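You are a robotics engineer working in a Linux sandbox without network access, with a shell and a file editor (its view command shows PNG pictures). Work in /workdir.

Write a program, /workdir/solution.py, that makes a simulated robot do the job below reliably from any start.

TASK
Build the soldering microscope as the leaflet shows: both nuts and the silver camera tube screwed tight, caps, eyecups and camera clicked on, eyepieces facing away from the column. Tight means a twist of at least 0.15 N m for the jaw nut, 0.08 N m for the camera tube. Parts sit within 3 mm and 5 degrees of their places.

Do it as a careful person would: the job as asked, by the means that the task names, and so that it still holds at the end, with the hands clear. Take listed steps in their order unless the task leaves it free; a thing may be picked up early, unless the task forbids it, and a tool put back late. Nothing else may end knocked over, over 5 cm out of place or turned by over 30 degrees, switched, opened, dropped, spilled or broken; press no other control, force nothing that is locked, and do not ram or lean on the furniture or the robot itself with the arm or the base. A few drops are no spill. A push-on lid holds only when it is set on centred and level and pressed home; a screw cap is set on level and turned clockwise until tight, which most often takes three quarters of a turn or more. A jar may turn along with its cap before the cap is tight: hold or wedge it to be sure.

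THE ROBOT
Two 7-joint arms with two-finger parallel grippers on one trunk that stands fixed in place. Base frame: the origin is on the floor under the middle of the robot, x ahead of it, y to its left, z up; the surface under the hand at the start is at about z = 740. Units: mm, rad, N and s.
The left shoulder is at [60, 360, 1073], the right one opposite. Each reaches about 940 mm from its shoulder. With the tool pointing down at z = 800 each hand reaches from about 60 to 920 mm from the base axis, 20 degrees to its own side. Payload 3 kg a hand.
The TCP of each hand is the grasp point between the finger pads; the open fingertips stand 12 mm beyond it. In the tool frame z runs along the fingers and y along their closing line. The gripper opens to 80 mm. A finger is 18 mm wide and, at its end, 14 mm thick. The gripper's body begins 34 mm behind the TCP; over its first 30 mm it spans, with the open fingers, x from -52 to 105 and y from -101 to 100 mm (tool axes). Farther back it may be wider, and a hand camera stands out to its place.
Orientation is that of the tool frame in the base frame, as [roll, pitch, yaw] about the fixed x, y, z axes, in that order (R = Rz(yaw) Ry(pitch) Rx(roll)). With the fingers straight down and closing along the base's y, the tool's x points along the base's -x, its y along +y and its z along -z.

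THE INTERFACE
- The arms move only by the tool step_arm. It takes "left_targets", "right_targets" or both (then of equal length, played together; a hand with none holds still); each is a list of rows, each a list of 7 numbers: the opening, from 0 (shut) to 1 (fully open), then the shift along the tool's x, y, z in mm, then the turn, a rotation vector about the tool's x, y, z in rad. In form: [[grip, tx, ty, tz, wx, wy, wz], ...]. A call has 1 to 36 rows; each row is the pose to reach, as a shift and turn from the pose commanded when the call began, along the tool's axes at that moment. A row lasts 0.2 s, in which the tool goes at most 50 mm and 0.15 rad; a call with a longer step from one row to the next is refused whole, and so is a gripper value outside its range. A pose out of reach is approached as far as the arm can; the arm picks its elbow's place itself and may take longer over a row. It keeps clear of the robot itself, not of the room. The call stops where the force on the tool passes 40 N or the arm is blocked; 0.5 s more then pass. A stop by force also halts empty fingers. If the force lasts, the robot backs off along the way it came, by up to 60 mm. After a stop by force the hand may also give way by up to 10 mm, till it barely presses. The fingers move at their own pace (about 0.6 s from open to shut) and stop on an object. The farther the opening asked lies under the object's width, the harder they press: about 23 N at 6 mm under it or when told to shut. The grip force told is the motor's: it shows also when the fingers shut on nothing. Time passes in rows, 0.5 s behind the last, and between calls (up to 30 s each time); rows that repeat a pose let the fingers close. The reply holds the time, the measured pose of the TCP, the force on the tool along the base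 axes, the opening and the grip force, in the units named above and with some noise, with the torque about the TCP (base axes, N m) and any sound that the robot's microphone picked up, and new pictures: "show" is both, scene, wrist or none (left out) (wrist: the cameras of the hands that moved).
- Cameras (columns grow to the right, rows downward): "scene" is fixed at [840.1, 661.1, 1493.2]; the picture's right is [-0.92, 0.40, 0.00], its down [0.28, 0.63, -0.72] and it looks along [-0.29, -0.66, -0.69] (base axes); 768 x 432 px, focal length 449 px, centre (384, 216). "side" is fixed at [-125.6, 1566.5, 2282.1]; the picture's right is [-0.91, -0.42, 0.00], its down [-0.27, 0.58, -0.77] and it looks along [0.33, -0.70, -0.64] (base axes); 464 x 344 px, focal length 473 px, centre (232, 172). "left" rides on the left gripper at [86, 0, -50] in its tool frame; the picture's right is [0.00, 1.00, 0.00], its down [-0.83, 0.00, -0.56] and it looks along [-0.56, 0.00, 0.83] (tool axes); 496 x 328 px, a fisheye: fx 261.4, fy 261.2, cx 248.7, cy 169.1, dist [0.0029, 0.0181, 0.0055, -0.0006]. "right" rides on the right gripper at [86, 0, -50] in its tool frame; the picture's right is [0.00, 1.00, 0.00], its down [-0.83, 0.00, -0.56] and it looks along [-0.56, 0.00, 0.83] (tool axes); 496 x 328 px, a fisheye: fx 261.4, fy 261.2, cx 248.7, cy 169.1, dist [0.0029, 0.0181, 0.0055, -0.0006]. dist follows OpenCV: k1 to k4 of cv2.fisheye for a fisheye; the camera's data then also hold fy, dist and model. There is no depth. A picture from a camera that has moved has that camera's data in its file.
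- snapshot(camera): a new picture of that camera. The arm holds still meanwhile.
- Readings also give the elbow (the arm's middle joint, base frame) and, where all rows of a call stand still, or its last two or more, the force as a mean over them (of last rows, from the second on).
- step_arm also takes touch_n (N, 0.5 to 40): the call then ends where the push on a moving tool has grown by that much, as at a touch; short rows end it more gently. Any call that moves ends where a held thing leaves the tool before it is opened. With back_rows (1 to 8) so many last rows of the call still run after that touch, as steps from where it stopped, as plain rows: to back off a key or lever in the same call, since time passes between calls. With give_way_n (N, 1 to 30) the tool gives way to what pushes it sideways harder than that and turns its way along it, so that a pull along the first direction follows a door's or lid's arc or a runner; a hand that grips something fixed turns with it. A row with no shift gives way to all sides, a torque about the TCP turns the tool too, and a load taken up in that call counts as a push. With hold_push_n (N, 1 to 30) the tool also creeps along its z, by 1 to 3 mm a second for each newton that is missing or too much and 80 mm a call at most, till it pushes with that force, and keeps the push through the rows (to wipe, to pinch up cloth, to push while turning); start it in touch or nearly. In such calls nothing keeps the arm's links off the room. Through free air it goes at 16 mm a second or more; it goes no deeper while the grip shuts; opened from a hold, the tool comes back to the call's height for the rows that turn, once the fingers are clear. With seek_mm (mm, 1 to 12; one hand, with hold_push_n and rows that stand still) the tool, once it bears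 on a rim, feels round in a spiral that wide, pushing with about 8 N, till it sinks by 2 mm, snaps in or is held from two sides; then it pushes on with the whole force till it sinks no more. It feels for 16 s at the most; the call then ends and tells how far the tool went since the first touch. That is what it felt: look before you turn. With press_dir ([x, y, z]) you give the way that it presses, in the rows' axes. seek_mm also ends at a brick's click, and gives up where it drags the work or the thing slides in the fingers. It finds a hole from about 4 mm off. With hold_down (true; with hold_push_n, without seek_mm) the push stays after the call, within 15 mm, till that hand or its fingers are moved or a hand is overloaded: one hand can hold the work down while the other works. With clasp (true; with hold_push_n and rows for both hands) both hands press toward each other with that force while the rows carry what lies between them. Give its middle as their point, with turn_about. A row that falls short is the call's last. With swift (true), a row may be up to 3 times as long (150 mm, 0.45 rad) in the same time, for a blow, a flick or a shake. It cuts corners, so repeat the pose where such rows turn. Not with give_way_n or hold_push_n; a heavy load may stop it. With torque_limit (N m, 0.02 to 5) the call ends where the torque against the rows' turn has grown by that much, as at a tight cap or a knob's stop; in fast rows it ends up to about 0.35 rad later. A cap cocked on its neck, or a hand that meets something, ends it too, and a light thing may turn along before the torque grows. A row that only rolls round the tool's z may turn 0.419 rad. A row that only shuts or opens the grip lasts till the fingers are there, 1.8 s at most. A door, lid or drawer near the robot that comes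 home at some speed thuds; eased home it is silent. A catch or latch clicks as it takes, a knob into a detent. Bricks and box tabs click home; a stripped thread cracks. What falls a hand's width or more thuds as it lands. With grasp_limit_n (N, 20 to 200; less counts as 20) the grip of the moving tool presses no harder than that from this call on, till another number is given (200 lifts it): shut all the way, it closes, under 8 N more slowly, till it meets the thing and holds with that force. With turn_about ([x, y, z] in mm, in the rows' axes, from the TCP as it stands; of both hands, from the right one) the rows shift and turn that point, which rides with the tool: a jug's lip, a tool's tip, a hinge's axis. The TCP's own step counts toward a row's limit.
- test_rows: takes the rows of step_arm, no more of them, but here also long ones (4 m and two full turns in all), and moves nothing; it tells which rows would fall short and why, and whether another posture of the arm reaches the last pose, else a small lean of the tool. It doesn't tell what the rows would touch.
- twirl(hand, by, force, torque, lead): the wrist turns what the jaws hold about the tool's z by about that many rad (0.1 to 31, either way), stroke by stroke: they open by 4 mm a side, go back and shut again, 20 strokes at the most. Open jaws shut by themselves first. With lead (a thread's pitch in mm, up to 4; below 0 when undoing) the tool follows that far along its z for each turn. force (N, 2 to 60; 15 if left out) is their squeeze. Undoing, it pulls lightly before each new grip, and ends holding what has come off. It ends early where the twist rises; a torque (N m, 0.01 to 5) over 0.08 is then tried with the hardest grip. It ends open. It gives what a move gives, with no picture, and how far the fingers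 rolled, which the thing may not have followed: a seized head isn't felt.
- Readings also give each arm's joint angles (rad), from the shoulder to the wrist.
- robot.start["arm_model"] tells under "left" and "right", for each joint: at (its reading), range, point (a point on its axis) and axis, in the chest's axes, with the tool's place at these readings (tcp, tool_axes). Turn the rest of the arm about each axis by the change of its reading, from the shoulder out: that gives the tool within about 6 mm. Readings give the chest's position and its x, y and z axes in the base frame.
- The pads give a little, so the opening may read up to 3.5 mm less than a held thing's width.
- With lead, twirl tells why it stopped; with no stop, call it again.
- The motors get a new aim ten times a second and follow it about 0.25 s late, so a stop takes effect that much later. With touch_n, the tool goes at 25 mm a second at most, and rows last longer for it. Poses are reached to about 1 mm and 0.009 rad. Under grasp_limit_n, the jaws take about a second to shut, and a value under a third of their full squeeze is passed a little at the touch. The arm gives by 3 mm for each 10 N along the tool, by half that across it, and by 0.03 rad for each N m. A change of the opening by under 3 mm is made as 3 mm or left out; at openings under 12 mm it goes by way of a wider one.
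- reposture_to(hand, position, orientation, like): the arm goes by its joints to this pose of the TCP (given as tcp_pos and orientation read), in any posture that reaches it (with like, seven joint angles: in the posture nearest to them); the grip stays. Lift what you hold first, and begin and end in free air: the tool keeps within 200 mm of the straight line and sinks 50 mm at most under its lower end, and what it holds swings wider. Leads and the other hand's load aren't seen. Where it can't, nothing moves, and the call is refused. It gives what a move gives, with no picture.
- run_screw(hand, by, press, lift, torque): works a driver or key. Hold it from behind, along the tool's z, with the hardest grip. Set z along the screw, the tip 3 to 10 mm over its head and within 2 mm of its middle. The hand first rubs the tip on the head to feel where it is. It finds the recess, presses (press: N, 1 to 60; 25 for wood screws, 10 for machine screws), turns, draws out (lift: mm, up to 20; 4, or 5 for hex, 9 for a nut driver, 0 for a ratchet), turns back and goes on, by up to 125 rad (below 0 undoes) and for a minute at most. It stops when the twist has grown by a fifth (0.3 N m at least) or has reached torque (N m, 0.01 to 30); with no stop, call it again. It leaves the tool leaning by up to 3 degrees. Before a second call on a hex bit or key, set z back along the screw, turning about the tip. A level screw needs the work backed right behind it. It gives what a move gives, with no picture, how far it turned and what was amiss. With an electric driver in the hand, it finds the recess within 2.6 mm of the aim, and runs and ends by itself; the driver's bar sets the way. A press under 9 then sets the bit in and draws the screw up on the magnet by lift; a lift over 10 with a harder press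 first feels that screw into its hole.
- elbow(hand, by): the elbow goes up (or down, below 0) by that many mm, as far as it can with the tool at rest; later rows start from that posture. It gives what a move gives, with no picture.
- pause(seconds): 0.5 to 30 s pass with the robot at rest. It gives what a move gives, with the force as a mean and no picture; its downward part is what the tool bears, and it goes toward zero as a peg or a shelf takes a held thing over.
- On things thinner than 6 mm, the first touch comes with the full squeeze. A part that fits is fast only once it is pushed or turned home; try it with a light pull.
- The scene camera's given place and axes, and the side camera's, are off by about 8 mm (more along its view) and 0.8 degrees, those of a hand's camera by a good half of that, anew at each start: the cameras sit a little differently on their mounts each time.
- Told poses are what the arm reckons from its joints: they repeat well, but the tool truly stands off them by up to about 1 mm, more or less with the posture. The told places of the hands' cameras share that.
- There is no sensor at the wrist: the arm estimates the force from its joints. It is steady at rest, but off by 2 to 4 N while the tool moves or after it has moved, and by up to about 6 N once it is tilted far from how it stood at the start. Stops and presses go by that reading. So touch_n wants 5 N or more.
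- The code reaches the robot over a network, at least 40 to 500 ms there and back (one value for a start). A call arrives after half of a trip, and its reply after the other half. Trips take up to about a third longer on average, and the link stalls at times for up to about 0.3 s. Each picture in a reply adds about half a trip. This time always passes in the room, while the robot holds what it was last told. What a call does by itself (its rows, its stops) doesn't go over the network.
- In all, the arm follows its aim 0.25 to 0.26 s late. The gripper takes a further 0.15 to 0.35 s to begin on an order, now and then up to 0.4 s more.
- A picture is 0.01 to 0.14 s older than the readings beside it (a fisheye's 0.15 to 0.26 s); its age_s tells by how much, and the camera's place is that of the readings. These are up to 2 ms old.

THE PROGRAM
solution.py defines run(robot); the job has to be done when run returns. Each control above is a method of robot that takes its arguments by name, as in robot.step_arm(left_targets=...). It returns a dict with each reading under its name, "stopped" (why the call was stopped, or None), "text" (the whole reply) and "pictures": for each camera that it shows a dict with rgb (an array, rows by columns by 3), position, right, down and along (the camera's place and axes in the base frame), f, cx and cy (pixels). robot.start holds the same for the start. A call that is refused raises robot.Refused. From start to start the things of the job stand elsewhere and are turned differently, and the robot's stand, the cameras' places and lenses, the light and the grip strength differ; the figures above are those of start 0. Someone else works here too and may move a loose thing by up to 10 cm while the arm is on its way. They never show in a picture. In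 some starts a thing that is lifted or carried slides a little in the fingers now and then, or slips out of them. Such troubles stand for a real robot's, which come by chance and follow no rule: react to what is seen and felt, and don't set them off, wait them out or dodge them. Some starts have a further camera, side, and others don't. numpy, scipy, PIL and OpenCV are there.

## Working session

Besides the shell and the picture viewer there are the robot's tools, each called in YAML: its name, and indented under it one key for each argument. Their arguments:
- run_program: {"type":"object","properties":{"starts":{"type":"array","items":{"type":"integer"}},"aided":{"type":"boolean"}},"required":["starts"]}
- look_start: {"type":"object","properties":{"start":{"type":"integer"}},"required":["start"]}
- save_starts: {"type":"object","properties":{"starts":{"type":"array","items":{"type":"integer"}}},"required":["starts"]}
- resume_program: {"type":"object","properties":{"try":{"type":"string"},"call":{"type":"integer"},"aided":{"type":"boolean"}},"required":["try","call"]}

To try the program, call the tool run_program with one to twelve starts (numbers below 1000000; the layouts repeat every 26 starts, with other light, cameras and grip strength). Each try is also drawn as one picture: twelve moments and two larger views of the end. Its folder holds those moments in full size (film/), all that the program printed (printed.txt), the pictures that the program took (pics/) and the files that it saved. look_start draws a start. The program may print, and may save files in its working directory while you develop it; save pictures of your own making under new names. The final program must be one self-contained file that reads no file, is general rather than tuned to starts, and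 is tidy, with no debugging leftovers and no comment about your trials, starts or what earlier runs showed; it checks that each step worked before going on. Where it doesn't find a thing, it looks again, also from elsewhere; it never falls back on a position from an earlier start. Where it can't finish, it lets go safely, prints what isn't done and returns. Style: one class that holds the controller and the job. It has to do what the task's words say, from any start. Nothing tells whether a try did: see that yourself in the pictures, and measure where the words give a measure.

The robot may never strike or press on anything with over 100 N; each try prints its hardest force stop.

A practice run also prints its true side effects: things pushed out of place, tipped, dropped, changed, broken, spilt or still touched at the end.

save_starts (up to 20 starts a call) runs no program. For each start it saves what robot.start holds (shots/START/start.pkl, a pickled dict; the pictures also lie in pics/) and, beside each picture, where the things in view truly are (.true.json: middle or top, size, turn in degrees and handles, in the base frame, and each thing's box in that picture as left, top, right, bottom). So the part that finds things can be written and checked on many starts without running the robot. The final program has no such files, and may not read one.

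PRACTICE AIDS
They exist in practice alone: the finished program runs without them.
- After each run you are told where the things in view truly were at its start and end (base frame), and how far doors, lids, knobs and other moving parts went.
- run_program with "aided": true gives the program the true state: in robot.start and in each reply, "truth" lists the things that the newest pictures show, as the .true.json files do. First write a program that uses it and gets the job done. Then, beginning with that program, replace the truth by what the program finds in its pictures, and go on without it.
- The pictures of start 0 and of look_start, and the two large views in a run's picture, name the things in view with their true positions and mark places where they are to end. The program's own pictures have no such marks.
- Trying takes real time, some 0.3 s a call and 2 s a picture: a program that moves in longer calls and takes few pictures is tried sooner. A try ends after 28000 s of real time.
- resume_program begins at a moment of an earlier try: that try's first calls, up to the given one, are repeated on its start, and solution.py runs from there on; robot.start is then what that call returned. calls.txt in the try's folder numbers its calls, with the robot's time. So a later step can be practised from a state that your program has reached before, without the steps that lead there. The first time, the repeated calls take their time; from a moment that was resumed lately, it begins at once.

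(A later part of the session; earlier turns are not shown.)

```bash
cd /workdir && cat dev/c0_head.py dev/c1_kin.py dev/c2_solid.py dev/c3_view.py
```

```text
"""Builds the soldering microscope with two arms, guided by the hand cameras."""

from contextlib import suppress
from functools import cache
from itertools import islice, product
from types import SimpleNamespace

import cv2
import numpy as np
from scipy import ndimage
from scipy.sparse import csgraph
from scipy.spatial.distance import cdist
from scipy.spatial.transform import Rotation
from scipy.stats import qmc

PI = np.pi
DEG = PI / 180
TABLE_Z = 740.0
HANDS = ("left", "right")


def other_hand(hand):
    return HANDS[hand == "left"]


# ---------------------------------------------------------------- poses

def pose(x=0.0, y=0.0, z=0.0, yaw=0.0, pitch=0.0, roll=0.0):
    """A 4 x 4 pose with R = Rz(yaw) Ry(pitch) Rx(roll)."""
    cy, sy, cp, sp = np.cos(yaw), np.sin(yaw), np.cos(pitch), np.sin(pitch)
    cr, sr = np.cos(roll), np.sin(roll)
    return np.array([[cy * cp, cy * sp * sr - sy * cr, cy * sp * cr + sy * sr, x],
                     [sy * cp, sy * sp * sr + cy * cr, sy * sp * cr - cy * sr, y],
                     [-sp, cp * sr, cp * cr, z],
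                     [0.0, 0.0, 0.0, 1.0]])


def inverse(T):
    out = np.eye(4)
    out[:3, :3] = T[:3, :3].T
    out[:3, 3] = -T[:3, :3].T @ T[:3, 3]
    return out


def rigid(T):
    """The nearest pose with square unit axes."""
    u, _, vt = np.linalg.svd(T[:3, :3])
    out = np.array(T, float)
    out[:3, :3] = u @ vt
    return out


def frame(axes, origin):
    return rigid(np.vstack([np.c_[np.transpose(axes), origin], [0, 0, 0, 1]]))


def apply(T, points):
    return np.asarray(points, float) @ T[:3, :3].T + T[:3, 3]


def from_twist(twist):
    """The pose for a shift and a rotation vector."""
    T = np.eye(4)
    T[:3, :3] = Rotation.from_rotvec(twist[3:]).as_matrix()
    T[:3, 3] = twist[:3]
    return T


def to_twist(T):
    return np.r_[T[:3, 3], Rotation.from_matrix(T[:3, :3]).as_rotvec()]


def shifted(T, shift):
    """The pose moved along the base axes."""
    out = T.copy()
    out[:3, 3] += shift
    return out


def unit(v):
    v = np.asarray(v, float)
    return v / (np.linalg.norm(v, axis=-1, keepdims=True) + 1e-12)


def dot(a, b):
    return (a * b).sum(-1)


def wrap(angle, period=2 * PI):
    return (angle + period / 2) % period - period / 2


def heading(T):
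    return np.arctan2(T[1, 0], T[0, 0])


def angle_between(a, b):
    return np.arccos(np.clip(dot(unit(a), unit(b)), -1, 1))


TOOL_DOWN = pose(pitch=PI)


# ---------------------------------------------------------------- arm kinematics

def read_arm(model, chest):
    """The joint axes and the tool of one arm in the base frame."""
    return SimpleNamespace(at=np.array(model["at"]), limits=np.array(model["range"]),
                           point=np.add(model["point"], chest), axis=unit(model["axis"]),
                           tool=frame(model["tool_axes"], np.add(model["tcp"], chest)))


def turn_matrices(axis, angles):
    K = np.cross(np.eye(3), axis)
    angles = np.asarray(angles)[..., None, None]
    return np.eye(3) + np.sin(angles) * K + (1 - np.cos(angles)) * (K @ K)


def rotate(R, v):
    return (R @ np.asarray(v)[..., None])[..., 0]


def turn_between(axis, a, b):
    """The angle about the axis that takes a to b."""
    return np.arctan2(np.cross(a, b) @ axis, dot(a, b) - (a @ axis) * (b @ axis))


def two_turns(first, second, a, b, sign):
    """Angles with turn(first) turn(second) a = b, or nan where there are none."""
    k = first @ second
    alpha = (k * (a @ second) - b @ first) / (k * k - 1)
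    beta = (k * (b @ first) - a @ second) / (k * k - 1)
    square = (dot(a, a) - alpha ** 2 - beta ** 2 - 2 * alpha * beta * k) / (1 - k * k)
    gamma = sign * np.sqrt(np.where(square >= 0, square, np.nan))
    mid = alpha[:, None] * first + beta[:, None] * second + gamma[:, None] * np.cross(first, second)
    return turn_between(first, mid, b), turn_between(second, a, mid)


def arm_postures(arm, T, step=0.03):
    """All joint angles that reach the tool pose, sampled along the last joint."""
    axis, shoulder, wrist = arm.axis, arm.point[0], arm.point[4]
    G = T @ inverse(arm.tool)
    a7 = np.arange(*arm.limits[6], step) - arm.at[6]
    back7 = turn_matrices(axis[6], -a7)
    R6 = G[:3, :3] @ back7
    wrist_now = apply(G, rotate(back7, wrist - arm.point[6]) + arm.point[6])
    u, v = wrist - arm.point[3], shoulder - arm.point[3]
    u, v = u - axis[3] * (u @ axis[3]), v - axis[3] * (v @ axis[3])
    cosine = (u @ u + v @ v - dot(wrist_now - shoulder, wrist_now - shoulder)) / (
        2 * np.linalg.norm(u) * np.linalg.norm(v))
    near = np.flatnonzero(abs(cosine) < 1)
    pick = np.tile(near, 4)
    signs = np.repeat([[1, 1], [1, -1], [-1, 1], [-1, -1]], len(near), axis=0)
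    folded = turn_between(axis[3], u, v)
    a4 = folded - np.sign(folded) * np.arccos(cosine[pick])
    R4 = turn_matrices(axis[3], a4)
    before = rotate(R6[pick].transpose(0, 2, 1), shoulder - wrist_now[pick])
    after = rotate(R4.transpose(0, 2, 1), shoulder - arm.point[3]) + arm.point[3] - wrist
    a5, a6 = two_turns(axis[4], axis[5], before, after, signs[:, 0])
    R3 = R6[pick] @ (R4 @ turn_matrices(axis[4], a5) @ turn_matrices(axis[5], a6)).transpose(0, 2, 1)
    a1, a2 = two_turns(axis[0], axis[1], np.tile(axis[2], (len(pick), 1)), R3 @ axis[2], signs[:, 1])
    rest = (turn_matrices(axis[0], a1) @ turn_matrices(axis[1], a2)).transpose(0, 2, 1) @ R3
    a3 = turn_between(axis[2], axis[1], rest @ axis[1])
    q = np.stack([a1, a2, a3, a4, a5, a6, a7[pick]], 1) + arm.at
    q = arm.limits.mean(1) + wrap(q - arm.limits.mean(1))
    return q[((q > arm.limits[:, 0]) & (q < arm.limits[:, 1])).all(1)]


def arm_links(arm, q):
    """Points and axes of the joints, and the tool poses, for rows of joint angles."""
    q = np.atleast_2d(q)
    R, t = np.tile(np.eye(3), (len(q), 1, 1)), np.zeros((len(q), 3))
    points, axes = [], []
    for j in range(7):
        points.append(R @ arm.point[j] + t)
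        axes.append(R @ arm.axis[j])
        R = R @ turn_matrices(arm.axis[j], q[:, j] - arm.at[j])
        t = points[-1] - R @ arm.point[j]
    tools = np.tile(np.eye(4), (len(q), 1, 1))
    tools[:, :3, :3] = R @ arm.tool[:3, :3]
    tools[:, :3, 3] = R @ arm.tool[:3, 3] + t
    return np.stack(points, 1), np.stack(axes, 1), tools


# ---------------------------------------------------------------- solids

SOLID = np.dtype([("T", float, (4, 4)), ("half", float, 3), ("round", bool), ("bore", float, 2),
                  ("round_bore", bool), ("colour", float, 3), ("vague", bool), ("drawn", bool)])

# Colours are relative to the bench top. Metal mirrors its surroundings, so its colour is vague.
COLOURS = {
    "bench": (1.0, 1.0, 1.0), "cream": (1.6, 1.52, 1.3), "white": (1.65, 1.6, 1.45),
    "black": (0.34, 0.33, 0.31), "foam": (0.52, 0.51, 0.49), "blue": (0.25, 0.45, 0.95),
    "cyan": (0.3, 0.95, 1.1), "green": (0.3, 0.7, 0.35), "red": (1.3, 0.25, 0.22),
    "glass": (0.42, 0.66, 0.85), "shadow": (0.12, 0.12, 0.12),
    "metal": (1.15, 1.15, 1.1), "hollow": (0.34, 0.33, 0.31), "unknown": (1.0, 1.0, 1.0),
}


def solid(colour, outer, z0, z1, at=None, bore=None, drawn=True):
    """A rod (outer is a radius) or a block (outer is two widths), perhaps with a bore."""
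    s = np.zeros(1, SOLID)
    s["T"] = (np.eye(4) if at is None else at) @ pose(z=(z0 + z1) / 2)
    s["round"] = np.isscalar(outer)
    s["half"][0, :2] = outer if np.isscalar(outer) else np.divide(outer, 2)
    s["half"][0, 2] = (z1 - z0) / 2
    if bore is not None:
        s["round_bore"] = np.isscalar(bore)
        s["bore"] = bore if np.isscalar(bore) else np.divide(bore, 2)
    s["colour"] = COLOURS[colour]
    s["vague"] = colour in ("metal", "hollow", "unknown")
    s["drawn"] = drawn
    return s


def join(*shapes):
    return np.concatenate([np.zeros(0, SOLID), *shapes])


def placed(shape, T):
    out = shape.copy()
    out["T"] = T @ shape["T"]
    return out


def prism_span(o, d, half, is_round):
    """Where rays enter and leave endless upright prisms."""
    low, high = (-half - o) / d, (half - o) / d
    enter, leave = np.minimum(low, high).max(1), np.maximum(low, high).min(1)
    a, b = dot(d, d), dot(o, d)
    square = b * b - a * (dot(o, o) - half[:, 0] ** 2)
    root = np.where(square > 0, np.sqrt(abs(square)), -1e6)
    return np.where(is_round, (-b - root) / a, enter), np.where(is_round, (-b + root) / a, leave)


def cast(solids, origin, rays):
    """For each ray the distance, the solid, its surface normal and whether that is in a bore."""
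    centre = solids["T"][:, :3, 3] - origin
    along = rays @ centre.T
    reach = dot(solids["half"], solids["half"])
    ray, which = np.nonzero((dot(centre, centre) - along ** 2 < reach) & (along > -np.sqrt(reach)))
    R = solids["T"][which, :3, :3]
    half, bore = solids["half"][which], solids["bore"][which]
    o = -np.einsum("nji,nj->ni", R, centre[which])
    d = np.einsum("nji,nj->ni", R, rays[ray]) + 1e-9
    enter, leave = prism_span(o[:, :2], d[:, :2], half[:, :2], solids["round"][which])
    low, high = (-half[:, 2] - o[:, 2]) / d[:, 2], (half[:, 2] - o[:, 2]) / d[:, 2]
    on_end = np.minimum(low, high) > enter
    enter, leave = np.maximum(enter, np.minimum(low, high)), np.minimum(leave, np.maximum(low, high))
    bore_in, bore_out = prism_span(o[:, :2], d[:, :2], bore, solids["round_bore"][which])
    in_bore = (bore[:, 0] > 0) & (bore_in < enter) & (enter < bore_out)
    enter = np.where(in_bore, bore_out, enter)
    hits = np.flatnonzero((enter < leave) & (enter > 0))
    hits = hits[np.argsort(-enter[hits])]
    first = np.full(len(rays), -1)
    first[ray[hits]] = hits
    found, k = first >= 0, first[first >= 0]
    spot = o[k, :2] + d[k, :2] * enter[k, None]
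    is_round = np.where(in_bore[k], solids["round_bore"][which[k]], solids["round"][which[k]])
    share = abs(spot) / np.where(in_bore[k, None], bore[k], half[k, :2])
    wall = np.where(is_round[:, None], unit(spot), np.sign(spot) * (share >= share[:, ::-1]))
    local = np.c_[np.where(in_bore[k, None], -wall, wall), np.zeros(len(k))]
    ends = on_end[k] & ~in_bore[k]
    local[ends] = -np.sign(d[k][ends, 2:]) * [0, 0, 1]
    depth, index = np.full(len(rays), 1e5), np.full(len(rays), -1)
    normal, inside = np.zeros((len(rays), 3)), np.zeros(len(rays), bool)
    depth[found], index[found], inside[found] = enter[k], which[k], in_bore[k]
    normal[found] = np.einsum("nij,nj->ni", R[k], local)
    return depth, index, normal, inside


def shade(solids, origin, rays):
    """The expected colour along each ray, whether it is vague, and the distance."""
    depth, index, normal, inside = cast(solids, origin, rays)
    light = (0.7 + 0.3 * normal[:, 2]) * np.where(inside, 0.6, 1.0)
    return solids["colour"][index] * light[:, None], solids["vague"][index] | (index < 0), depth


def extents(solids):
    """How far each solid reaches from its middle along the base axes."""
    return np.einsum("nij,nj->ni", abs(solids["T"][:, :3, :3]), solids["half"])


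def tops(solids):
    return solids["T"][:, 2, 3] + extents(solids)[:, 2]


def distances(solids, points):
    """The signed distance of each point from the nearest solid; bores count as filled."""
    points = np.asarray(points, float)
    best = np.full(points.shape[:-1], 1e3)
    low, high = points.reshape(-1, 3).min(0), points.reshape(-1, 3).max(0)
    centre, extent = solids["T"][:, :3, 3], extents(solids)
    for s in solids[((centre - extent < high + 130) & (centre + extent > low - 130)).all(1)]:
        x, y, z = np.moveaxis(abs((points - s["T"][:3, 3]) @ s["T"][:3, :3]), -1, 0)
        z = z - s["half"][2]
        if s["round"]:
            x, y = np.hypot(x, y) - s["half"][0], -1e3
        else:
            x, y = x - s["half"][0], y - s["half"][1]
        outside = np.sqrt(np.maximum(x, 0) ** 2 + np.maximum(y, 0) ** 2 + np.maximum(z, 0) ** 2)
        best = np.minimum(best, outside + np.minimum(np.maximum(np.maximum(x, y), z), 0))
    return best


def rim_points(half, is_round, spacing):
    """Points on the outline of a cross-section, scaled to unit size, and their tangents."""
    if is_round:
        count = max(10, int(2 * PI * half[0] / spacing))
        a = np.arange(count) * 2 * PI / count
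        return np.c_[np.cos(a), np.sin(a)], np.c_[-np.sin(a), np.cos(a)]
    points, tangents = [], []
    for k in (0, 1):
        run = spread(half[k], spacing)
        for side in (-1, 1):
            points.append(np.roll(np.c_[run, np.full(len(run), side)], k, 1))
            tangents.append(np.tile(np.roll([1.0, 0.0], k), (len(run), 1)))
    return np.vstack(points), np.vstack(tangents)


def spread(half, spacing):
    count = int(np.clip(2 * half / spacing, 1, 30))
    return (np.arange(count) + 0.5) * 2 / count - 1


def edge_points(solids, eye, spacing):
    """Points on the edges and outlines of solids as seen from the eye, and their tangents."""
    points, tangents, source = [], [], []
    for k, s in enumerate(solids):
        if not s["drawn"]:
            continue
        seen_from = apply(inverse(s["T"]), eye)
        sections = [(s["half"][:2], s["round"])]
        if s["bore"][0] > 0:
            sections.append((s["bore"], s["round_bore"]))
        for is_bore, (half, is_round) in enumerate(sections):
            rim, along = rim_points(half, is_round, spacing)
            ends = (-1, 1) if s["half"][2] > 0.3 else (np.sign(seen_from[2]),)
            spots = [np.c_[rim, np.full(len(rim), end)] for end in ends]
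            ways = [np.c_[along, np.zeros(len(rim))] for _ in ends]
            corners = [(-1, -1), (-1, 1), (1, -1), (1, 1)]
            if is_round:
                off = np.arccos(min(1.0, half[0] / (np.hypot(*seen_from[:2]) + 1e-9)))
                a = np.arctan2(seen_from[1], seen_from[0]) + np.array([-off, off])
                corners = np.c_[np.cos(a), np.sin(a)]
            if not is_bore and s["half"][2] > 1.2:
                run = spread(s["half"][2], spacing)
                spots += [np.c_[np.tile(corner, (len(run), 1)), run] for corner in corners]
                ways += [np.tile([0.0, 0.0, 1.0], (len(run), 1)) for _ in corners]
            spots = np.vstack(spots)
            points.append(apply(s["T"], spots * np.r_[half, s["half"][2]]))
            tangents.append(np.vstack(ways) @ s["T"][:3, :3].T)
            source.append(np.c_[spots, np.full(len(spots), k), np.full(len(spots), is_bore)])
    return np.vstack(points), np.vstack(tangents), np.vstack(source)


# ---------------------------------------------------------------- pictures

def camera_pose(picture):
    return frame([picture["right"], picture["down"], picture["along"]], picture["position"])


def make_view(picture, T, hand=None, blockers=None):
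    """A picture with its camera's pose, and the solids that rode with that camera."""
    rgb = np.asarray(picture["rgb"], np.float32)
    return SimpleNamespace(
        image=cv2.GaussianBlur(rgb, (0, 0), 0.6), T=T, hand=hand,
        blockers=join() if blockers is None else blockers,
        focal=np.array([picture["f"], picture.get("fy", picture["f"])], float),
        centre=np.array([picture["cx"], picture["cy"]], float), lens=picture.get("dist"))


def changed_view(view, blockers, move=np.eye(4)):
    """The view with more things in the way, and moved together with them."""
    out = SimpleNamespace(**vars(view))
    out.T, out.blockers = move @ view.T, placed(join(view.blockers, blockers), move)
    return out


def lens_gain(lens, angle):
    t = angle * angle
    return 1 + t * (lens[0] + t * (lens[1] + t * (lens[2] + t * lens[3])))


def project(view, points):
    """The pixels at which points of the base frame appear."""
    q = (points - view.T[:3, 3]) @ view.T[:3, :3]
    if view.lens is None:
        scale = 1 / np.maximum(q[..., 2], 1e-3)
    else:
        radius = np.hypot(q[..., 0], q[..., 1]) + 1e-9
        angle = np.minimum(np.arctan2(radius, q[..., 2]), 1.5)
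        scale = angle * lens_gain(view.lens, angle) / radius
    return q[..., :2] * scale[..., None] * view.focal + view.centre


def pixel_rays(view, pixels):
    """The directions in the base frame along which pixels look."""
    flat = (pixels - view.centre) / view.focal
    if view.lens is None:
        return unit(np.concatenate([flat, np.ones_like(flat[..., :1])], -1)) @ view.T[:3, :3].T
    radius = np.linalg.norm(flat, axis=-1, keepdims=True) + 1e-9
    angle = radius
    for _ in range(5):
        angle = radius / lens_gain(view.lens, angle)
    return np.concatenate([flat / radius * np.sin(angle), np.cos(angle)], -1) @ view.T[:3, :3].T


def in_picture(view, pixels, margin=3):
    size = np.array(view.image.shape[1::-1])
    return ((pixels > margin) & (pixels < size - 1 - margin)).all(-1)


def sample(image, pixels):
    flat = pixels.reshape(len(pixels), -1, 2).astype(np.float32)
    values = cv2.remap(image, flat, None, cv2.INTER_LINEAR, borderMode=cv2.BORDER_REPLICATE)
    return values.reshape(pixels.shape[:-1] + image.shape[2:])


def visible_edges(view, solids, others, pitch=3.5):
    """The edge points that the view should show clearly, with the colour step across each."""
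    eye = view.T[:3, 3]
    spacing = pitch * np.linalg.norm(solids["T"][:, :3, 3].mean(0) - eye) / view.focal[0]
    points, tangents, source = edge_points(solids, eye, spacing)
    scene = join(solids, others, view.blockers)
    pixels = project(view, points)
    way = project(view, points + 0.2 * tangents) - pixels
    far = np.linalg.norm(points - eye, axis=1)
    keep = in_picture(view, pixels, 5) & (np.linalg.norm(way, axis=1) > 0.06 * view.focal[0] / far)
    keep[keep] = cast(scene, eye, unit(points[keep] - eye))[0] > far[keep] - 1.0
    points, pixels, far, source, tangents = points[keep], pixels[keep], far[keep], source[keep], tangents[keep]
    across = unit(way[keep])[:, ::-1] * [1, -1]
    probes = pixels[:, None] + across[:, None] * np.array([-2.6, -0.5, 0.5, 2.6])[:, None]
    colour, vague, depth = shade(scene, eye, pixel_rays(view, probes.reshape(-1, 2)))
    colour, vague, depth = colour.reshape(-1, 4, 3), vague.reshape(-1, 4), depth.reshape(-1, 4)
    steps = np.linalg.norm(np.diff(colour, axis=1), axis=2)
    unsure = vague[:, 1] | vague[:, 2]
    jump = abs(depth[:, 1] - depth[:, 2]) > 4
    contrast = np.where(unsure & (jump | (steps[:, 1] > 0.05)), np.maximum(steps[:, 1], 0.3), steps[:, 1])
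    trust = np.clip(contrast / 0.6, 0, 1) * np.clip(1.3 - steps[:, ::2].max(1) / (contrast + 1e-6), 0, 1)
    trust = np.where(jump & (contrast < 0.15), 0.12, trust)
    trust *= np.where(jump | (points[:, 2] > TABLE_Z + 1.5), 1.0, 0.3)
    keep = (trust > 0.1) & (depth.min(1) > far - 25)
    step = unit(colour[:, 2] - colour[:, 1]) * (steps[:, 1] > np.where(unsure, 0.9, 0.3))[:, None]
    return SimpleNamespace(points=points[keep], pixels=pixels[keep], across=across[keep],
                           tangents=tangents[keep], step=step[keep], trust=trust[keep], source=source[keep])


def edge_strength(change, level, step):
    """How clearly a change of colour shows an expected step (of any kind, if that is zero)."""
    size = np.where(step.any(-1), dot(change, step), 0.8 * np.sqrt(dot(change, change)))
    return np.maximum(size, 0) / (0.05 * level + 3.0)


def find_edges(view, edges, reach):
    """Notes the four clearest colour steps across each edge point: their offsets and strengths."""
    offsets = np.arange(-reach - 1, reach + 1.1, 0.5)
    along = edges.across[:, ::-1] * [1, -1]
    line = edges.pixels[:, None] + edges.across[:, None] * offsets[:, None]
    profile = sum(sample(view.image, line + k * along[:, None]) for k in (-1.1, 0, 1.1)) / 3
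    level = profile.mean((1, 2))[:, None]
    strength = edge_strength(profile[:, 2:] - profile[:, :-2], level, edges.step[:, None])
    strength = ndimage.gaussian_filter1d(strength, 0.8, axis=1)
    before, mid, after = strength[:, :-2], strength[:, 1:-1], strength[:, 2:]
    peaks = np.where((mid > before) & (mid >= after), mid, 0)
    spot = offsets[2:-2] + 0.25 * (before - after) / np.minimum(before - 2 * mid + after, -1e-9)
    top = np.argsort(-peaks, axis=1)[:, :4]
    edges.strength = np.take_along_axis(peaks, top, 1)
    edges.offset = np.where(edges.strength > 0, np.take_along_axis(spot, top, 1), 99.0)


def edge_slopes(view, edges, points):
    """By how many pixels each point moves across its edge for a mm along each base axis."""
    pixels = project(view, points)
    return np.stack([dot(project(view, points + 0.1 * e) - pixels, edges.across) * 10 for e in np.eye(3)], 1)


def match_edges(view, edges, points, width):
    """Each point's miss in pixels, and its weight."""
    misses = edges.offset - dot(project(view, points) - edges.pixels, edges.across)[:, None]
    clear = edges.strength ** 2 / (edges.strength ** 2 + 1)
    weights = clear * edges.strength / (edges.strength.max(1, keepdims=True) + 1e-6)
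    weights = weights / (1 + (misses / width) ** 2) ** 2
    best = weights.argmax(1)[:, None]
    return np.take_along_axis(misses, best, 1)[:, 0], np.take_along_axis(weights, best, 1)[:, 0] * edges.trust
```

```bash
cd /workdir && cat dev/c4_hand.py dev/c5_parts.py
```

```text
# ---------------------------------------------------------------- the robot's body

def hand_solids(opening):
    """The fingers and the gripper's body in the tool frame."""
    parts = [solid("unknown", (40, 204), -64, -34)]
    for side in (-1, 1):
        parts += [solid("unknown", (18.5, 14.5), -8, 12, pose(0, side * (opening / 2 + 7.25))),
                  solid("unknown", (20, 19), -21, -8, pose(0, side * (opening / 2 + 12.5))),
                  solid("unknown", (22, 19), -34, -21, pose(0, side * (opening / 2 + 18)))]
    return join(*parts)


def squeezed_view(view, width, full_width):
    """The view in which a soft thing between the fingers looks as if it had its full width."""
    out, share = SimpleNamespace(**vars(view)), min(width / full_width, 0.99)
    middle = project(view, view.tool[:3, 3])
    out.focal, out.centre = view.focal * [share, 1], middle + (view.centre - middle) * [share, 1]
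    out.blockers = placed(hand_solids(full_width), view.tool)
    return out


def surface_points(solids, spacing):
    points = []
    for s in solids:
        runs = [np.linspace(-1, 1, int(np.ceil(2 * half / spacing)) + 1) for half in s["half"]]
        grid = np.stack(np.meshgrid(*runs), -1).reshape(-1, 3)
        grid = grid[abs(grid).max(1) > 0.999]
        if s["round"]:
            grid[:, :2] = unit(grid[:, :2]) * abs(grid[:, :2]).max(1, keepdims=True)
        grid *= s["half"]
        points.append(apply(s["T"], grid[np.hypot(*grid[:, :2].T) >= s["bore"][0]]))
    return np.vstack(points)


WRIST = join(solid("unknown", (62, 204), -105, -64), solid("unknown", 50, -150, -105),
             solid("unknown", (45, 12), -100, -72, pose(50)),
             solid("unknown", (33, 36), -82, -45, pose(-36)), solid("unknown", (40, 30), -86, -47, pose(89)))
WRIST_POINTS = np.vstack([surface_points(WRIST[:3], 22), surface_points(WRIST[3:], 12)])


@cache
def hand_points(opening):
    """Points all over the gripper and its camera, the body's first and the fingers' second."""
    solids = hand_solids(opening)
    return np.vstack([WRIST_POINTS, surface_points(solids[:1], 12)]), surface_points(solids[1:], 9)


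BALL_RADII = np.array([85, 80, 80, 75, 70, 55, 55, 65, 60, 75])


def arm_balls(arm, q):
    """The centres of balls that cover the links, from the upper arm down, and the tool poses."""
    points, axes, tools = arm_links(arm, q)
    shoulder, elbow, wrist = points[:, 0], points[:, 3], points[:, 4]
    fore, flange = wrist - elbow, tools[:, :3, 3] - 160 * tools[:, :3, 2]
    centres = [(shoulder + elbow) / 2, elbow - 40 * axes[:, 3], elbow + 40 * axes[:, 3],
               elbow + 0.3 * fore, elbow + 0.6 * fore, wrist - 70 * axes[:, 5],
               wrist + 70 * axes[:, 5], wrist, flange - 70 * tools[:, :3, 2], flange]
    return np.stack(centres, 1), tools


# ---------------------------------------------------------------- the kit

SIDES = (-1, 1)
EYE_TUBES = [pose(-47.5, 31 * side, 116, pitch=-35 * DEG) for side in SIDES]
PLATE_TOP, TRAY_TOP = 20, 12
FOOT, TOP, FLANK = (0, 0, -1), (0, 0, 1), (1, 0, 0)

SHAPES = {
    "base": join(
        solid("cream", (240, 170), 0, 17), solid("cream", (230, 160), 17, 20, drawn=False),
        solid("cream", (44.2, 44.2), 20, 70, pose(85), (21.3, 21.3)),
        *[solid("metal", 2.8, 20, 27.7, pose(-25, 68 * side)) for side in SIDES]),
    "holder": join(
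        solid("blue", (153.7, 51.7), 0, 11.9), solid("blue", (63.5, 22), 11.9, 17.8),
        *[join(solid("blue", (28, 34.7), 11.9, 19.8, pose(45.75 * side)),
               solid("blue", (38.6, 3.6), 11.9, 21.5, pose(40.45 * side, 19.15)),
               solid("blue", (38.6, 3.6), 11.9, 21.5, pose(40.45 * side, -19.15)),
               solid("metal", 3.0, 19.8, 35.5, pose(47 * side)),
               solid("black", 3.2, 11.9, 12, pose(68 * side))) for side in SIDES]),
    "board": join(solid("green", (61.8, 33.9), 0, 1.7), solid("metal", (24, 34), 1.7, 4.1)),
    "tray": join(
        solid("cyan", (61.4, 59.6), 0, 3),
        *[solid("cyan", (5.3, 53.3), 3, 11.9, pose(19 * side)) for side in SIDES]),
    "jaw": join(
        solid("metal", (23.7, 33.9), 0, 10, pose(-0.2)),
        solid("metal", (10.8, 33.9), -4.1, 0, pose(15.85, 0, 6.6, pitch=39 * DEG)),
        solid("metal", (8.4, 33.9), 0, 3.2, pose(15.85)), solid("black", 3.3, -0.1, 10.1)),
    "nut": join(solid("black", 7.0, 0, 4, bore=3.1, drawn=False), solid("black", 11.8, 4, 14, bore=3.1)),
    "column": solid("metal", (20, 20), 0, 200),
    "block": solid("foam", (64, 64), 0, 35, bore=(24.5, 24.5)),
    "sleeve": solid("black", 18.1, 0, 70, bore=14.4),
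    "arm": join(
        solid("cream", (40.2, 40.2), 0, 58, bore=(22, 22)),
        solid("cream", (35.5, 35.7), 0.5, 43.5, pose(-37.85)),
        solid("cream", (25, 31.8), 0, 14.6, pose(-68.1)),
        solid("cream", 35.1, 0, 15.9, pose(-110), 27.1),
        *[solid("black", 13.6, 22, 36, pose(-39, 0, 28, roll=side * PI / 2)) for side in SIDES]),
    "cap": join(
        solid("black", (27.6, 27.6), 0, 12, bore=(20.2, 20.2)), solid("black", (27.6, 27.6), 12, 16),
        solid("shadow", (20.2, 20.2), 11.9, 12, drawn=False)),
    "ring": join(solid("white", 26.1, 0, 26.2, bore=21.2), solid("white", 29.7, 26.2, 36.5, bore=21.2)),
    "lens": join(
        solid("black", 20.1, 0, 18.2), solid("black", 25.8, 18.2, 29, bore=16.15),
        solid("red", 25.85, 21.3, 24.4, bore=25.0), solid("glass", 16.8, -0.1, 0, drawn=False)),
    "head": join(
        solid("black", 15.5, 0, 22, drawn=False), solid("cream", 27.8, 22, 66.5),
        solid("black", 28.65, 36.4, 52.3), solid("cream", (64, 49.8), 64.4, 96.1, pose(5.1)),
        solid("metal", 8.9, 96.1, 96.5, pose(19.1)), solid("metal", 5.5, 96.5, 103, pose(19.1), drawn=False),
        *[join(solid("black", 14.8, -21.8, 0, tube, 12.3), solid("cream", 17.05, -49, -21.8, tube))
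          for tube in EYE_TUBES]),
    "stand": solid("foam", 42.0, 0, 24, bore=18.0),
    "tube": join(
        solid("metal", 13.4, 0, 34.1), solid("hollow", 9.25, -0.2, 0),
        solid("black", 8.8, 34.1, 34.3), solid("black", 4.3, 40.7, 40.9),
        *[solid("black", 8.45 - 0.68 * k, 34.3 + k, 35.3 + k, drawn=False) for k in range(6)]),
    "camera": join(
        solid("black", 16, 0, 8.2, bore=9.3, drawn=False), solid("red", 21.85, 8.2, 35.3),
        solid("black", 15.9, 37.3, 37.5)),
    "eyepiece": join(
        solid("metal", 11.2, 0, 19.2), solid("black", 14.55, 19.2, 40),
        solid("black", 11.85, 40, 46.8), solid("glass", 8.8, 46.8, 47)),
    "cup": join(
        solid("black", 15.9, 0, 10, bore=12.6), solid("black", 17.9, 10, 13.9, bore=12.6),
        solid("black", 17.9, 13.9, 16.7, bore=17.8)),
    "leaflet": join(solid("white", (2, 420), 0, 297, pose(1, pitch=29 * DEG)),
                    solid("unknown", (300, 400), 0, 12, pose(160), drawn=False)),
}


def part(count, turns, rest=np.eye(4), rack=None, alike=1):
    """How many there are, in how many turns it is the same (0 if round), how it lies ready on the
    bench and on what, and in how many turns it might be mistaken for itself."""
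    return SimpleNamespace(count=count, turns=turns, rest=rest, rack=rack, alike=alike)


KIT = {
    "base": part(1, 1, alike=2), "leaflet": part(1, 1, alike=2), "holder": part(1, 2),
    "arm": part(1, 1), "head": part(1, 1, pose(z=4), "stand"), "column": part(1, 4, pose(z=5), "block"),
    "board": part(1, 2, pose(z=TRAY_TOP), "tray", 4), "ring": part(1, 0), "lens": part(1, 0),
    "camera": part(1, 0), "sleeve": part(1, 0), "eyepiece": part(2, 0), "cup": part(2, 0),
    "cap": part(1, 4), "nut": part(2, 0), "jaw": part(2, 1, alike=4),
    "tube": part(1, 0, pose(-17, 0, 13.4, pitch=PI / 2), alike=2),
}


def ready_shape(kind):
    """A part as it lies ready on the bench, with its rack."""
    entry = KIT[kind]
    return join(placed(SHAPES[kind], entry.rest), *([SHAPES[entry.rack]] if entry.rack else []))


def lie(kind, down=None):
    """A part on the bench: ready, or fallen so that this direction of its own points down."""
    entry = KIT[kind]
    if down is None:
        return SimpleNamespace(shape=ready_shape(kind), rest=entry.rest, rack=entry.rack, down=None,
                               turns=entry.turns or int(entry.alike > 1), alike=entry.alike)
    rest = pose(pitch=angle_between(down, FOOT)) @ pose(yaw=-np.arctan2(down[1], down[0]))
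    points = apply(rest, surface_points(SHAPES[kind], 4))
    rest = shifted(rest, -np.r_[(points.min(0) + points.max(0))[:2] / 2, points[:, 2].min()])
    shape = placed(SHAPES[kind], rest)
    shape["drawn"] = True
    turns, alike = (entry.turns, entry.alike) if down in (FOOT, TOP) else (1, 2)
    return SimpleNamespace(shape=shape, rest=rest, rack=None, down=down, turns=turns, alike=alike)


def solids_of(thing):
    return placed(SHAPES[thing.kind], thing.T)


def symmetries(kind):
    count = KIT[kind].turns or 24
    return [pose(yaw=2 * PI * k / count) for k in range(count)]


def make_grip(T, width, tilt=0.0, cost=0.0, play=5.0):
    """The tool's pose on a part, how awkward that is, and the gap from each open finger to the part."""
    return SimpleNamespace(T=T, width=width, tilt=tilt, cost=cost, play=play, skew=0.0)


def grips(width, z, floor, x=0.0, yaw=0.0, tilts=(0, 15, -15, 30, -30, 45, 60), cost=0.0):
    """Ways to hold a part of that width at (x, z), the fingertips staying above a floor.

    The tool leans about its closing line by each tilt; above 0 that raises the camera.
    """
    found = []
    for tilt in np.array(tilts) * DEG:
        height = max(z, floor + 12 * np.cos(tilt) + 9.3 * abs(np.sin(tilt)))
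        found.append(make_grip(pose(x, 0, height, yaw) @ TOOL_DOWN @ pose(pitch=tilt), width, tilt, cost))
    return found


def both_ways(*place, yaw=0.0, **options):
    return grips(*place, yaw=yaw, **options) + grips(*place, yaw=yaw + PI, **options)


def or_askew(square):
    """A light part may also be taken askew: the pads then turn it square."""
    return square + [SimpleNamespace(**vars(grip) | {"cost": 2.0, "skew": skew})
                     for grip in square for skew in (-0.2, 0.2)]


def end_to_end(length):
    """Ways to hold a round part that lies on its side by its two ends."""
    return [make_grip(pose(4.5, 0, length / 2, pitch=-PI / 2) @ pose(yaw=side * PI / 2), length, cost=1.5)
            for side in SIDES]


GRIPS = {
    "holder": (both_ways(51.7, 0, 1.5, 22) + both_ways(41.9, 0, 13, 31, cost=0.3)
               + both_ways(51.7, 0, 1.5, 46, cost=0.6)),
    "board": grips(33.9, 0, -4.2),
    "jaw": or_askew(both_ways(33.9, 0, 2.8)),
    "nut": grips(23.6, 0, 1.8),
    "column": (grips(20, 183, 0, tilts=(0, 15, -15, -30)) + grips(20, 183, 0, tilts=(23, 30), cost=0.5)
               + grips(20, 183, 0, tilts=(38, 45, 60), cost=2.0)),
    "sleeve": grips(36.2, 58, 0, tilts=(0, 30, 45, 70, 80, 90)),
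    "arm": both_ways(40.2, 53, 0) + both_ways(31.8, 0, 1.5, -66, cost=0.5),
    "cap": or_askew(grips(27.6, 0, 1.8)),
    "ring": grips(59.1, 0, 27.3),
    "lens": grips(51.7, 0, 19.8),
    "head": both_ways(54, 85, 0, 8),
    "tube": (grips(26.8, 27, 0, tilts=(0, 15, -15, 30, -30))
             + grips(26.8, 21, 0, 3.5, tilts=(45, 60, 75, 90, 105, 120))
             + grips(26.8, 21, 0, -3.5, tilts=(-45, -60, -75, -90)) + end_to_end(40.9)
             + grips(26.8, 24, 0, 11, tilts=(60,), cost=2.0) + grips(26.8, 11, 0, 11, tilts=(120,), cost=2.0)),
    "camera": grips(43.7, 27, 0),
    "eyepiece": grips(29.1, 34, 0),
    "cup": grips(35.9, 0, 3.0) + grips(35.9, 20, 0, tilts=(52,)),
}


# Ways to hold the head by an eye tube or by its waist, under the space of a hand that turns the tube.
HEAD_HOLDS = [make_grip(at @ pose(yaw=yaw) @ TOOL_DOWN @ pose(pitch=side * tilt * DEG), width, side * tilt * DEG)
              for at, width, tilts in [*[(tube @ pose(z=-8), 29.6, (50, 60, 70)) for tube in EYE_TUBES],
                                       (pose(z=44), 57.3, (60, 75, 90))]
              for yaw, tilt, side in product(np.arange(24) * PI / 12, tilts, SIDES)]
TURNING_HAND = join(solid("unknown", 38, 15, 48), solid("unknown", 50, 48, 61), solid("unknown", 112, 61, 260))


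def all_round(width, z, x=0.0, yaws=(0.0,)):
    """Ways to hold a part at (x, z) from every side, with the pads' middle or nearer their tips."""
    return [make_grip(pose(x, 0, z, yaw) @ TOOL_DOWN @ pose(pitch=tilt) @ pose(z=-back), width, tilt, back / 6)
            for yaw, tilt, back in product(yaws, np.arange(-165, 181, 15) * DEG, (0, 5, 9))]


CROSSWISE = (-PI / 2, PI / 2)

# The directions that may point down once a part has fallen, and further ways to hold it then.
FALLS = {
    "holder": ([], []),
    "board": ([FOOT, TOP], grips(33.9, 0, 0.8, cost=1.0) + all_round(61.8, 0.3, yaws=CROSSWISE)),
    "jaw": ([(-1, 0, 0), (0, 1, 0), (0, -1, 0), TOP],
            all_round(33.9, 5, yaws=(0, PI)) + all_round(31.9, 5, 4.1, CROSSWISE)
            + both_ways(31.9, 0, 0.5, 4.1, yaw=PI / 2, tilts=(45, 60), cost=0.5)),
    "nut": ([FLANK, TOP], all_round(23.6, 9)),
    "column": ([FLANK, FOOT], all_round(20, 115) + all_round(20, 50)[::3] + all_round(20, 170)[::3]),
    "sleeve": ([FLANK], all_round(36.2, 42) + all_round(36.2, 12) + all_round(36.2, 60)),
    "arm": ([(-0.31, 0, 0.95), (0.1, 0.84, -0.53), (0.1, -0.84, -0.53)], all_round(31.8, 7, -66, (0, PI))),
    "cap": ([FLANK, TOP], all_round(27.6, 9)),
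    "ring": ([(0.99, 0, -0.14), TOP], all_round(59.1, 32) + all_round(52.2, 15)),
    "lens": ([(0.95, 0, -0.3), TOP], all_round(51.7, 23)),
    "head": ([(-0.94, 0, -0.35), (0.34, 0.92, -0.19), (0.34, -0.92, -0.19), (0.98, 0, -0.21), FOOT],
             all_round(54, 80, 8, (0, PI)) + all_round(57, 46, yaws=np.arange(12) * PI / 6)),
    "tube": ([FOOT], []),
    "camera": ([FLANK, (0.73, 0, -0.68), TOP], all_round(43.7, 23)),
    "eyepiece": ([FLANK, TOP], all_round(29.1, 31) + all_round(22.4, 3)),
    "cup": ([(0.98, 0, -0.2), TOP], all_round(35.9, 11)),
}


SQUAT = ("jaw", "nut", "cap", "ring", "lens", "camera", "cup")


def grips_for(thing):
    return GRIPS[thing.kind] + (FALLS[thing.kind][1] if thing.down else [])


def grasp_poses(thing, skew=0.0):
    """The poses of a part that are all the same to a grip. A round part on its side is taken level."""
    T = thing.T @ pose(yaw=skew)
    if not KIT[thing.kind].turns and abs(T[2, 2]) < 0.9:
        T = T @ pose(yaw=np.arctan2(T[2, 1], T[2, 0]))
    return [T @ turn for turn in symmetries(thing.kind)]


def chance_pinches(thing, chance):
    """Chance ways to hold a part as it lies, wherever the pads find two opposite faces."""
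    shape, up = SHAPES[thing.kind], grasp_poses(thing)[0][2, :3]
    points = surface_points(shape, 2)
    for s in chance.choice(shape, 12000):
        across = (s["T"] @ pose(yaw=s["round"] * chance.uniform(0, PI)))[:3, chance.integers(3)] * chance.choice(SIDES)
        if abs(across @ up) > 0.5:
            continue
        down = unit(across * (across @ up) - up)
        T = (frame([np.cross(across, down), across, down], apply(s["T"], chance.uniform(-1, 1, 3) * s["half"]))
             @ pose(pitch=chance.normal(0.15, 0.45)) @ pose(chance.uniform(-5, 5), 0, chance.uniform(-10, 0)))
        x, y, z = apply(inverse(T), points).T
        between, on_pads = (abs(x) < 9.5) & (abs(z) < 12.5), (abs(x) < 7) & (abs(z) < 10)
        if not on_pads.any():
            continue
        sides = y[between].min(), y[between].max()
        faces = [np.c_[x, z][on_pads & (abs(y - side) < 0.4)] for side in sides]
        if 10 < np.ptp(sides) < 72 and (cdist(*faces) < 1.5).any(1).sum() > 3:
            T = T @ pose(y=np.mean(sides))
            lever = np.linalg.norm(np.cross(T[:3, 3] - points.mean(0), up))
            yield make_grip(T, np.ptp(sides).round(1), cost=2 + lever / 30, play=chance.choice((2.5, 4.0)))


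def landings(thing, T):
    """The poses in which a part may be let go so that it settles at a pose. A squat one that has
    fallen on its side need not be turned back all the way."""
    if thing.kind not in SQUAT or thing.down in (None, FOOT):
        return [T]
    points = surface_points(SHAPES[thing.kind], 8)
    tipped = [T @ from_twist(np.r_[0, 0, 0, lean * unit(np.cross(thing.down, FOOT))]) for lean in (0, -0.3, 0.3)]
    return [shifted(each, UP * (apply(T, points)[:, 2].min() - apply(each, points)[:, 2].min())) for each in tipped]


def step(name, support, seat, lead, thread=0.0, torque=0.0, squeeze=14.0, click=False):
    """A part goes to a seat on its support along its own z. It meets the support lead mm before the
    seat. Over the last mm of thread it is screwed, with such a squeeze, till it takes that torque."""
    return SimpleNamespace(name=name, kind=name.split()[-1], support=support, seat=seat, lead=lead,
                           thread=thread, torque=torque, squeeze=squeeze, click=click)


STEPS = [
    step("holder", "base", pose(-25, 0, 20, PI / 2), 8),
    step("board", "holder", pose(z=17.8), 4),
    step("first jaw", "holder", pose(-47, 0, 19.8), 15.7),
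    step("second jaw", "holder", pose(47, 0, 19.8, PI), 15.7),
    step("first nut", "holder", pose(-47, 0, 29.8), 5.7, thread=5.7, torque=0.15),
    step("second nut", "holder", pose(47, 0, 29.8), 5.7, thread=5.7, torque=0.15),
    step("column", "base", pose(85, 0, 20), 50),
    step("sleeve", "column", pose(z=50), 150),
    step("arm", "column", pose(z=120), 80),
    step("cap", "column", pose(z=188), 12, click=True),
    step("ring", "arm", pose(-110, 0, -10.3), 26.2),
    step("lens", "ring", pose(z=18.8), 18.2),
    step("head", "lens", pose(z=7), 22),
    step("tube", "head", pose(19.1, 0, 96.1), 7, thread=3.0, torque=0.08, squeeze=4.5),
    step("camera", "tube", pose(z=34.1), 7, click=True),
    step("first eyepiece", "head", EYE_TUBES[0] @ pose(z=-19.2), 19.2),
    step("second eyepiece", "head", EYE_TUBES[1] @ pose(z=-19.2), 19.2),
    step("first cup", "first eyepiece", pose(z=40), 6.8, click=True),
    step("second cup", "second eyepiece", pose(z=40), 6.8, click=True),
]


def microscope(base):
    """The solids of the base at this pose and of each step's part on it."""
    poses = {"base": base}
    for entry in STEPS:
        poses[entry.name] = poses[entry.support] @ entry.seat
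    return [placed(SHAPES[name.split()[-1]], T) for name, T in poses.items()]


# ---------------------------------------------------------------- the room

FULLY_OPEN = 80.0
UP = np.array([0.0, 0.0, 1.0])
BENCH = solid("bench", (3000, 3000), TABLE_Z - 100, TABLE_Z, drawn=False)


def keep_out(x0, x1, y0, y1, height):
    return solid("unknown", (x1 - x0, y1 - y0), 0, height, pose((x0 + x1) / 2, (y0 + y1) / 2), drawn=False)


def layer(height):
    """The space over the bench up to a height."""
    return keep_out(200, 1700, -1500, 1500, TABLE_Z + height)


UNSEEN_ROOM = join(BENCH, layer(245), placed(keep_out(-1500, 1500, -640, -540, 1300), pose(z=TABLE_Z)))

# The walls and the other work on the bench, from the bench's near right corner.
SURROUNDINGS = join(keep_out(-1000, 2000, -110, -5, 1300), keep_out(705, 800, -100, 2000, 1300),
                    keep_out(330, 700, 1085, 2000, 400))
```

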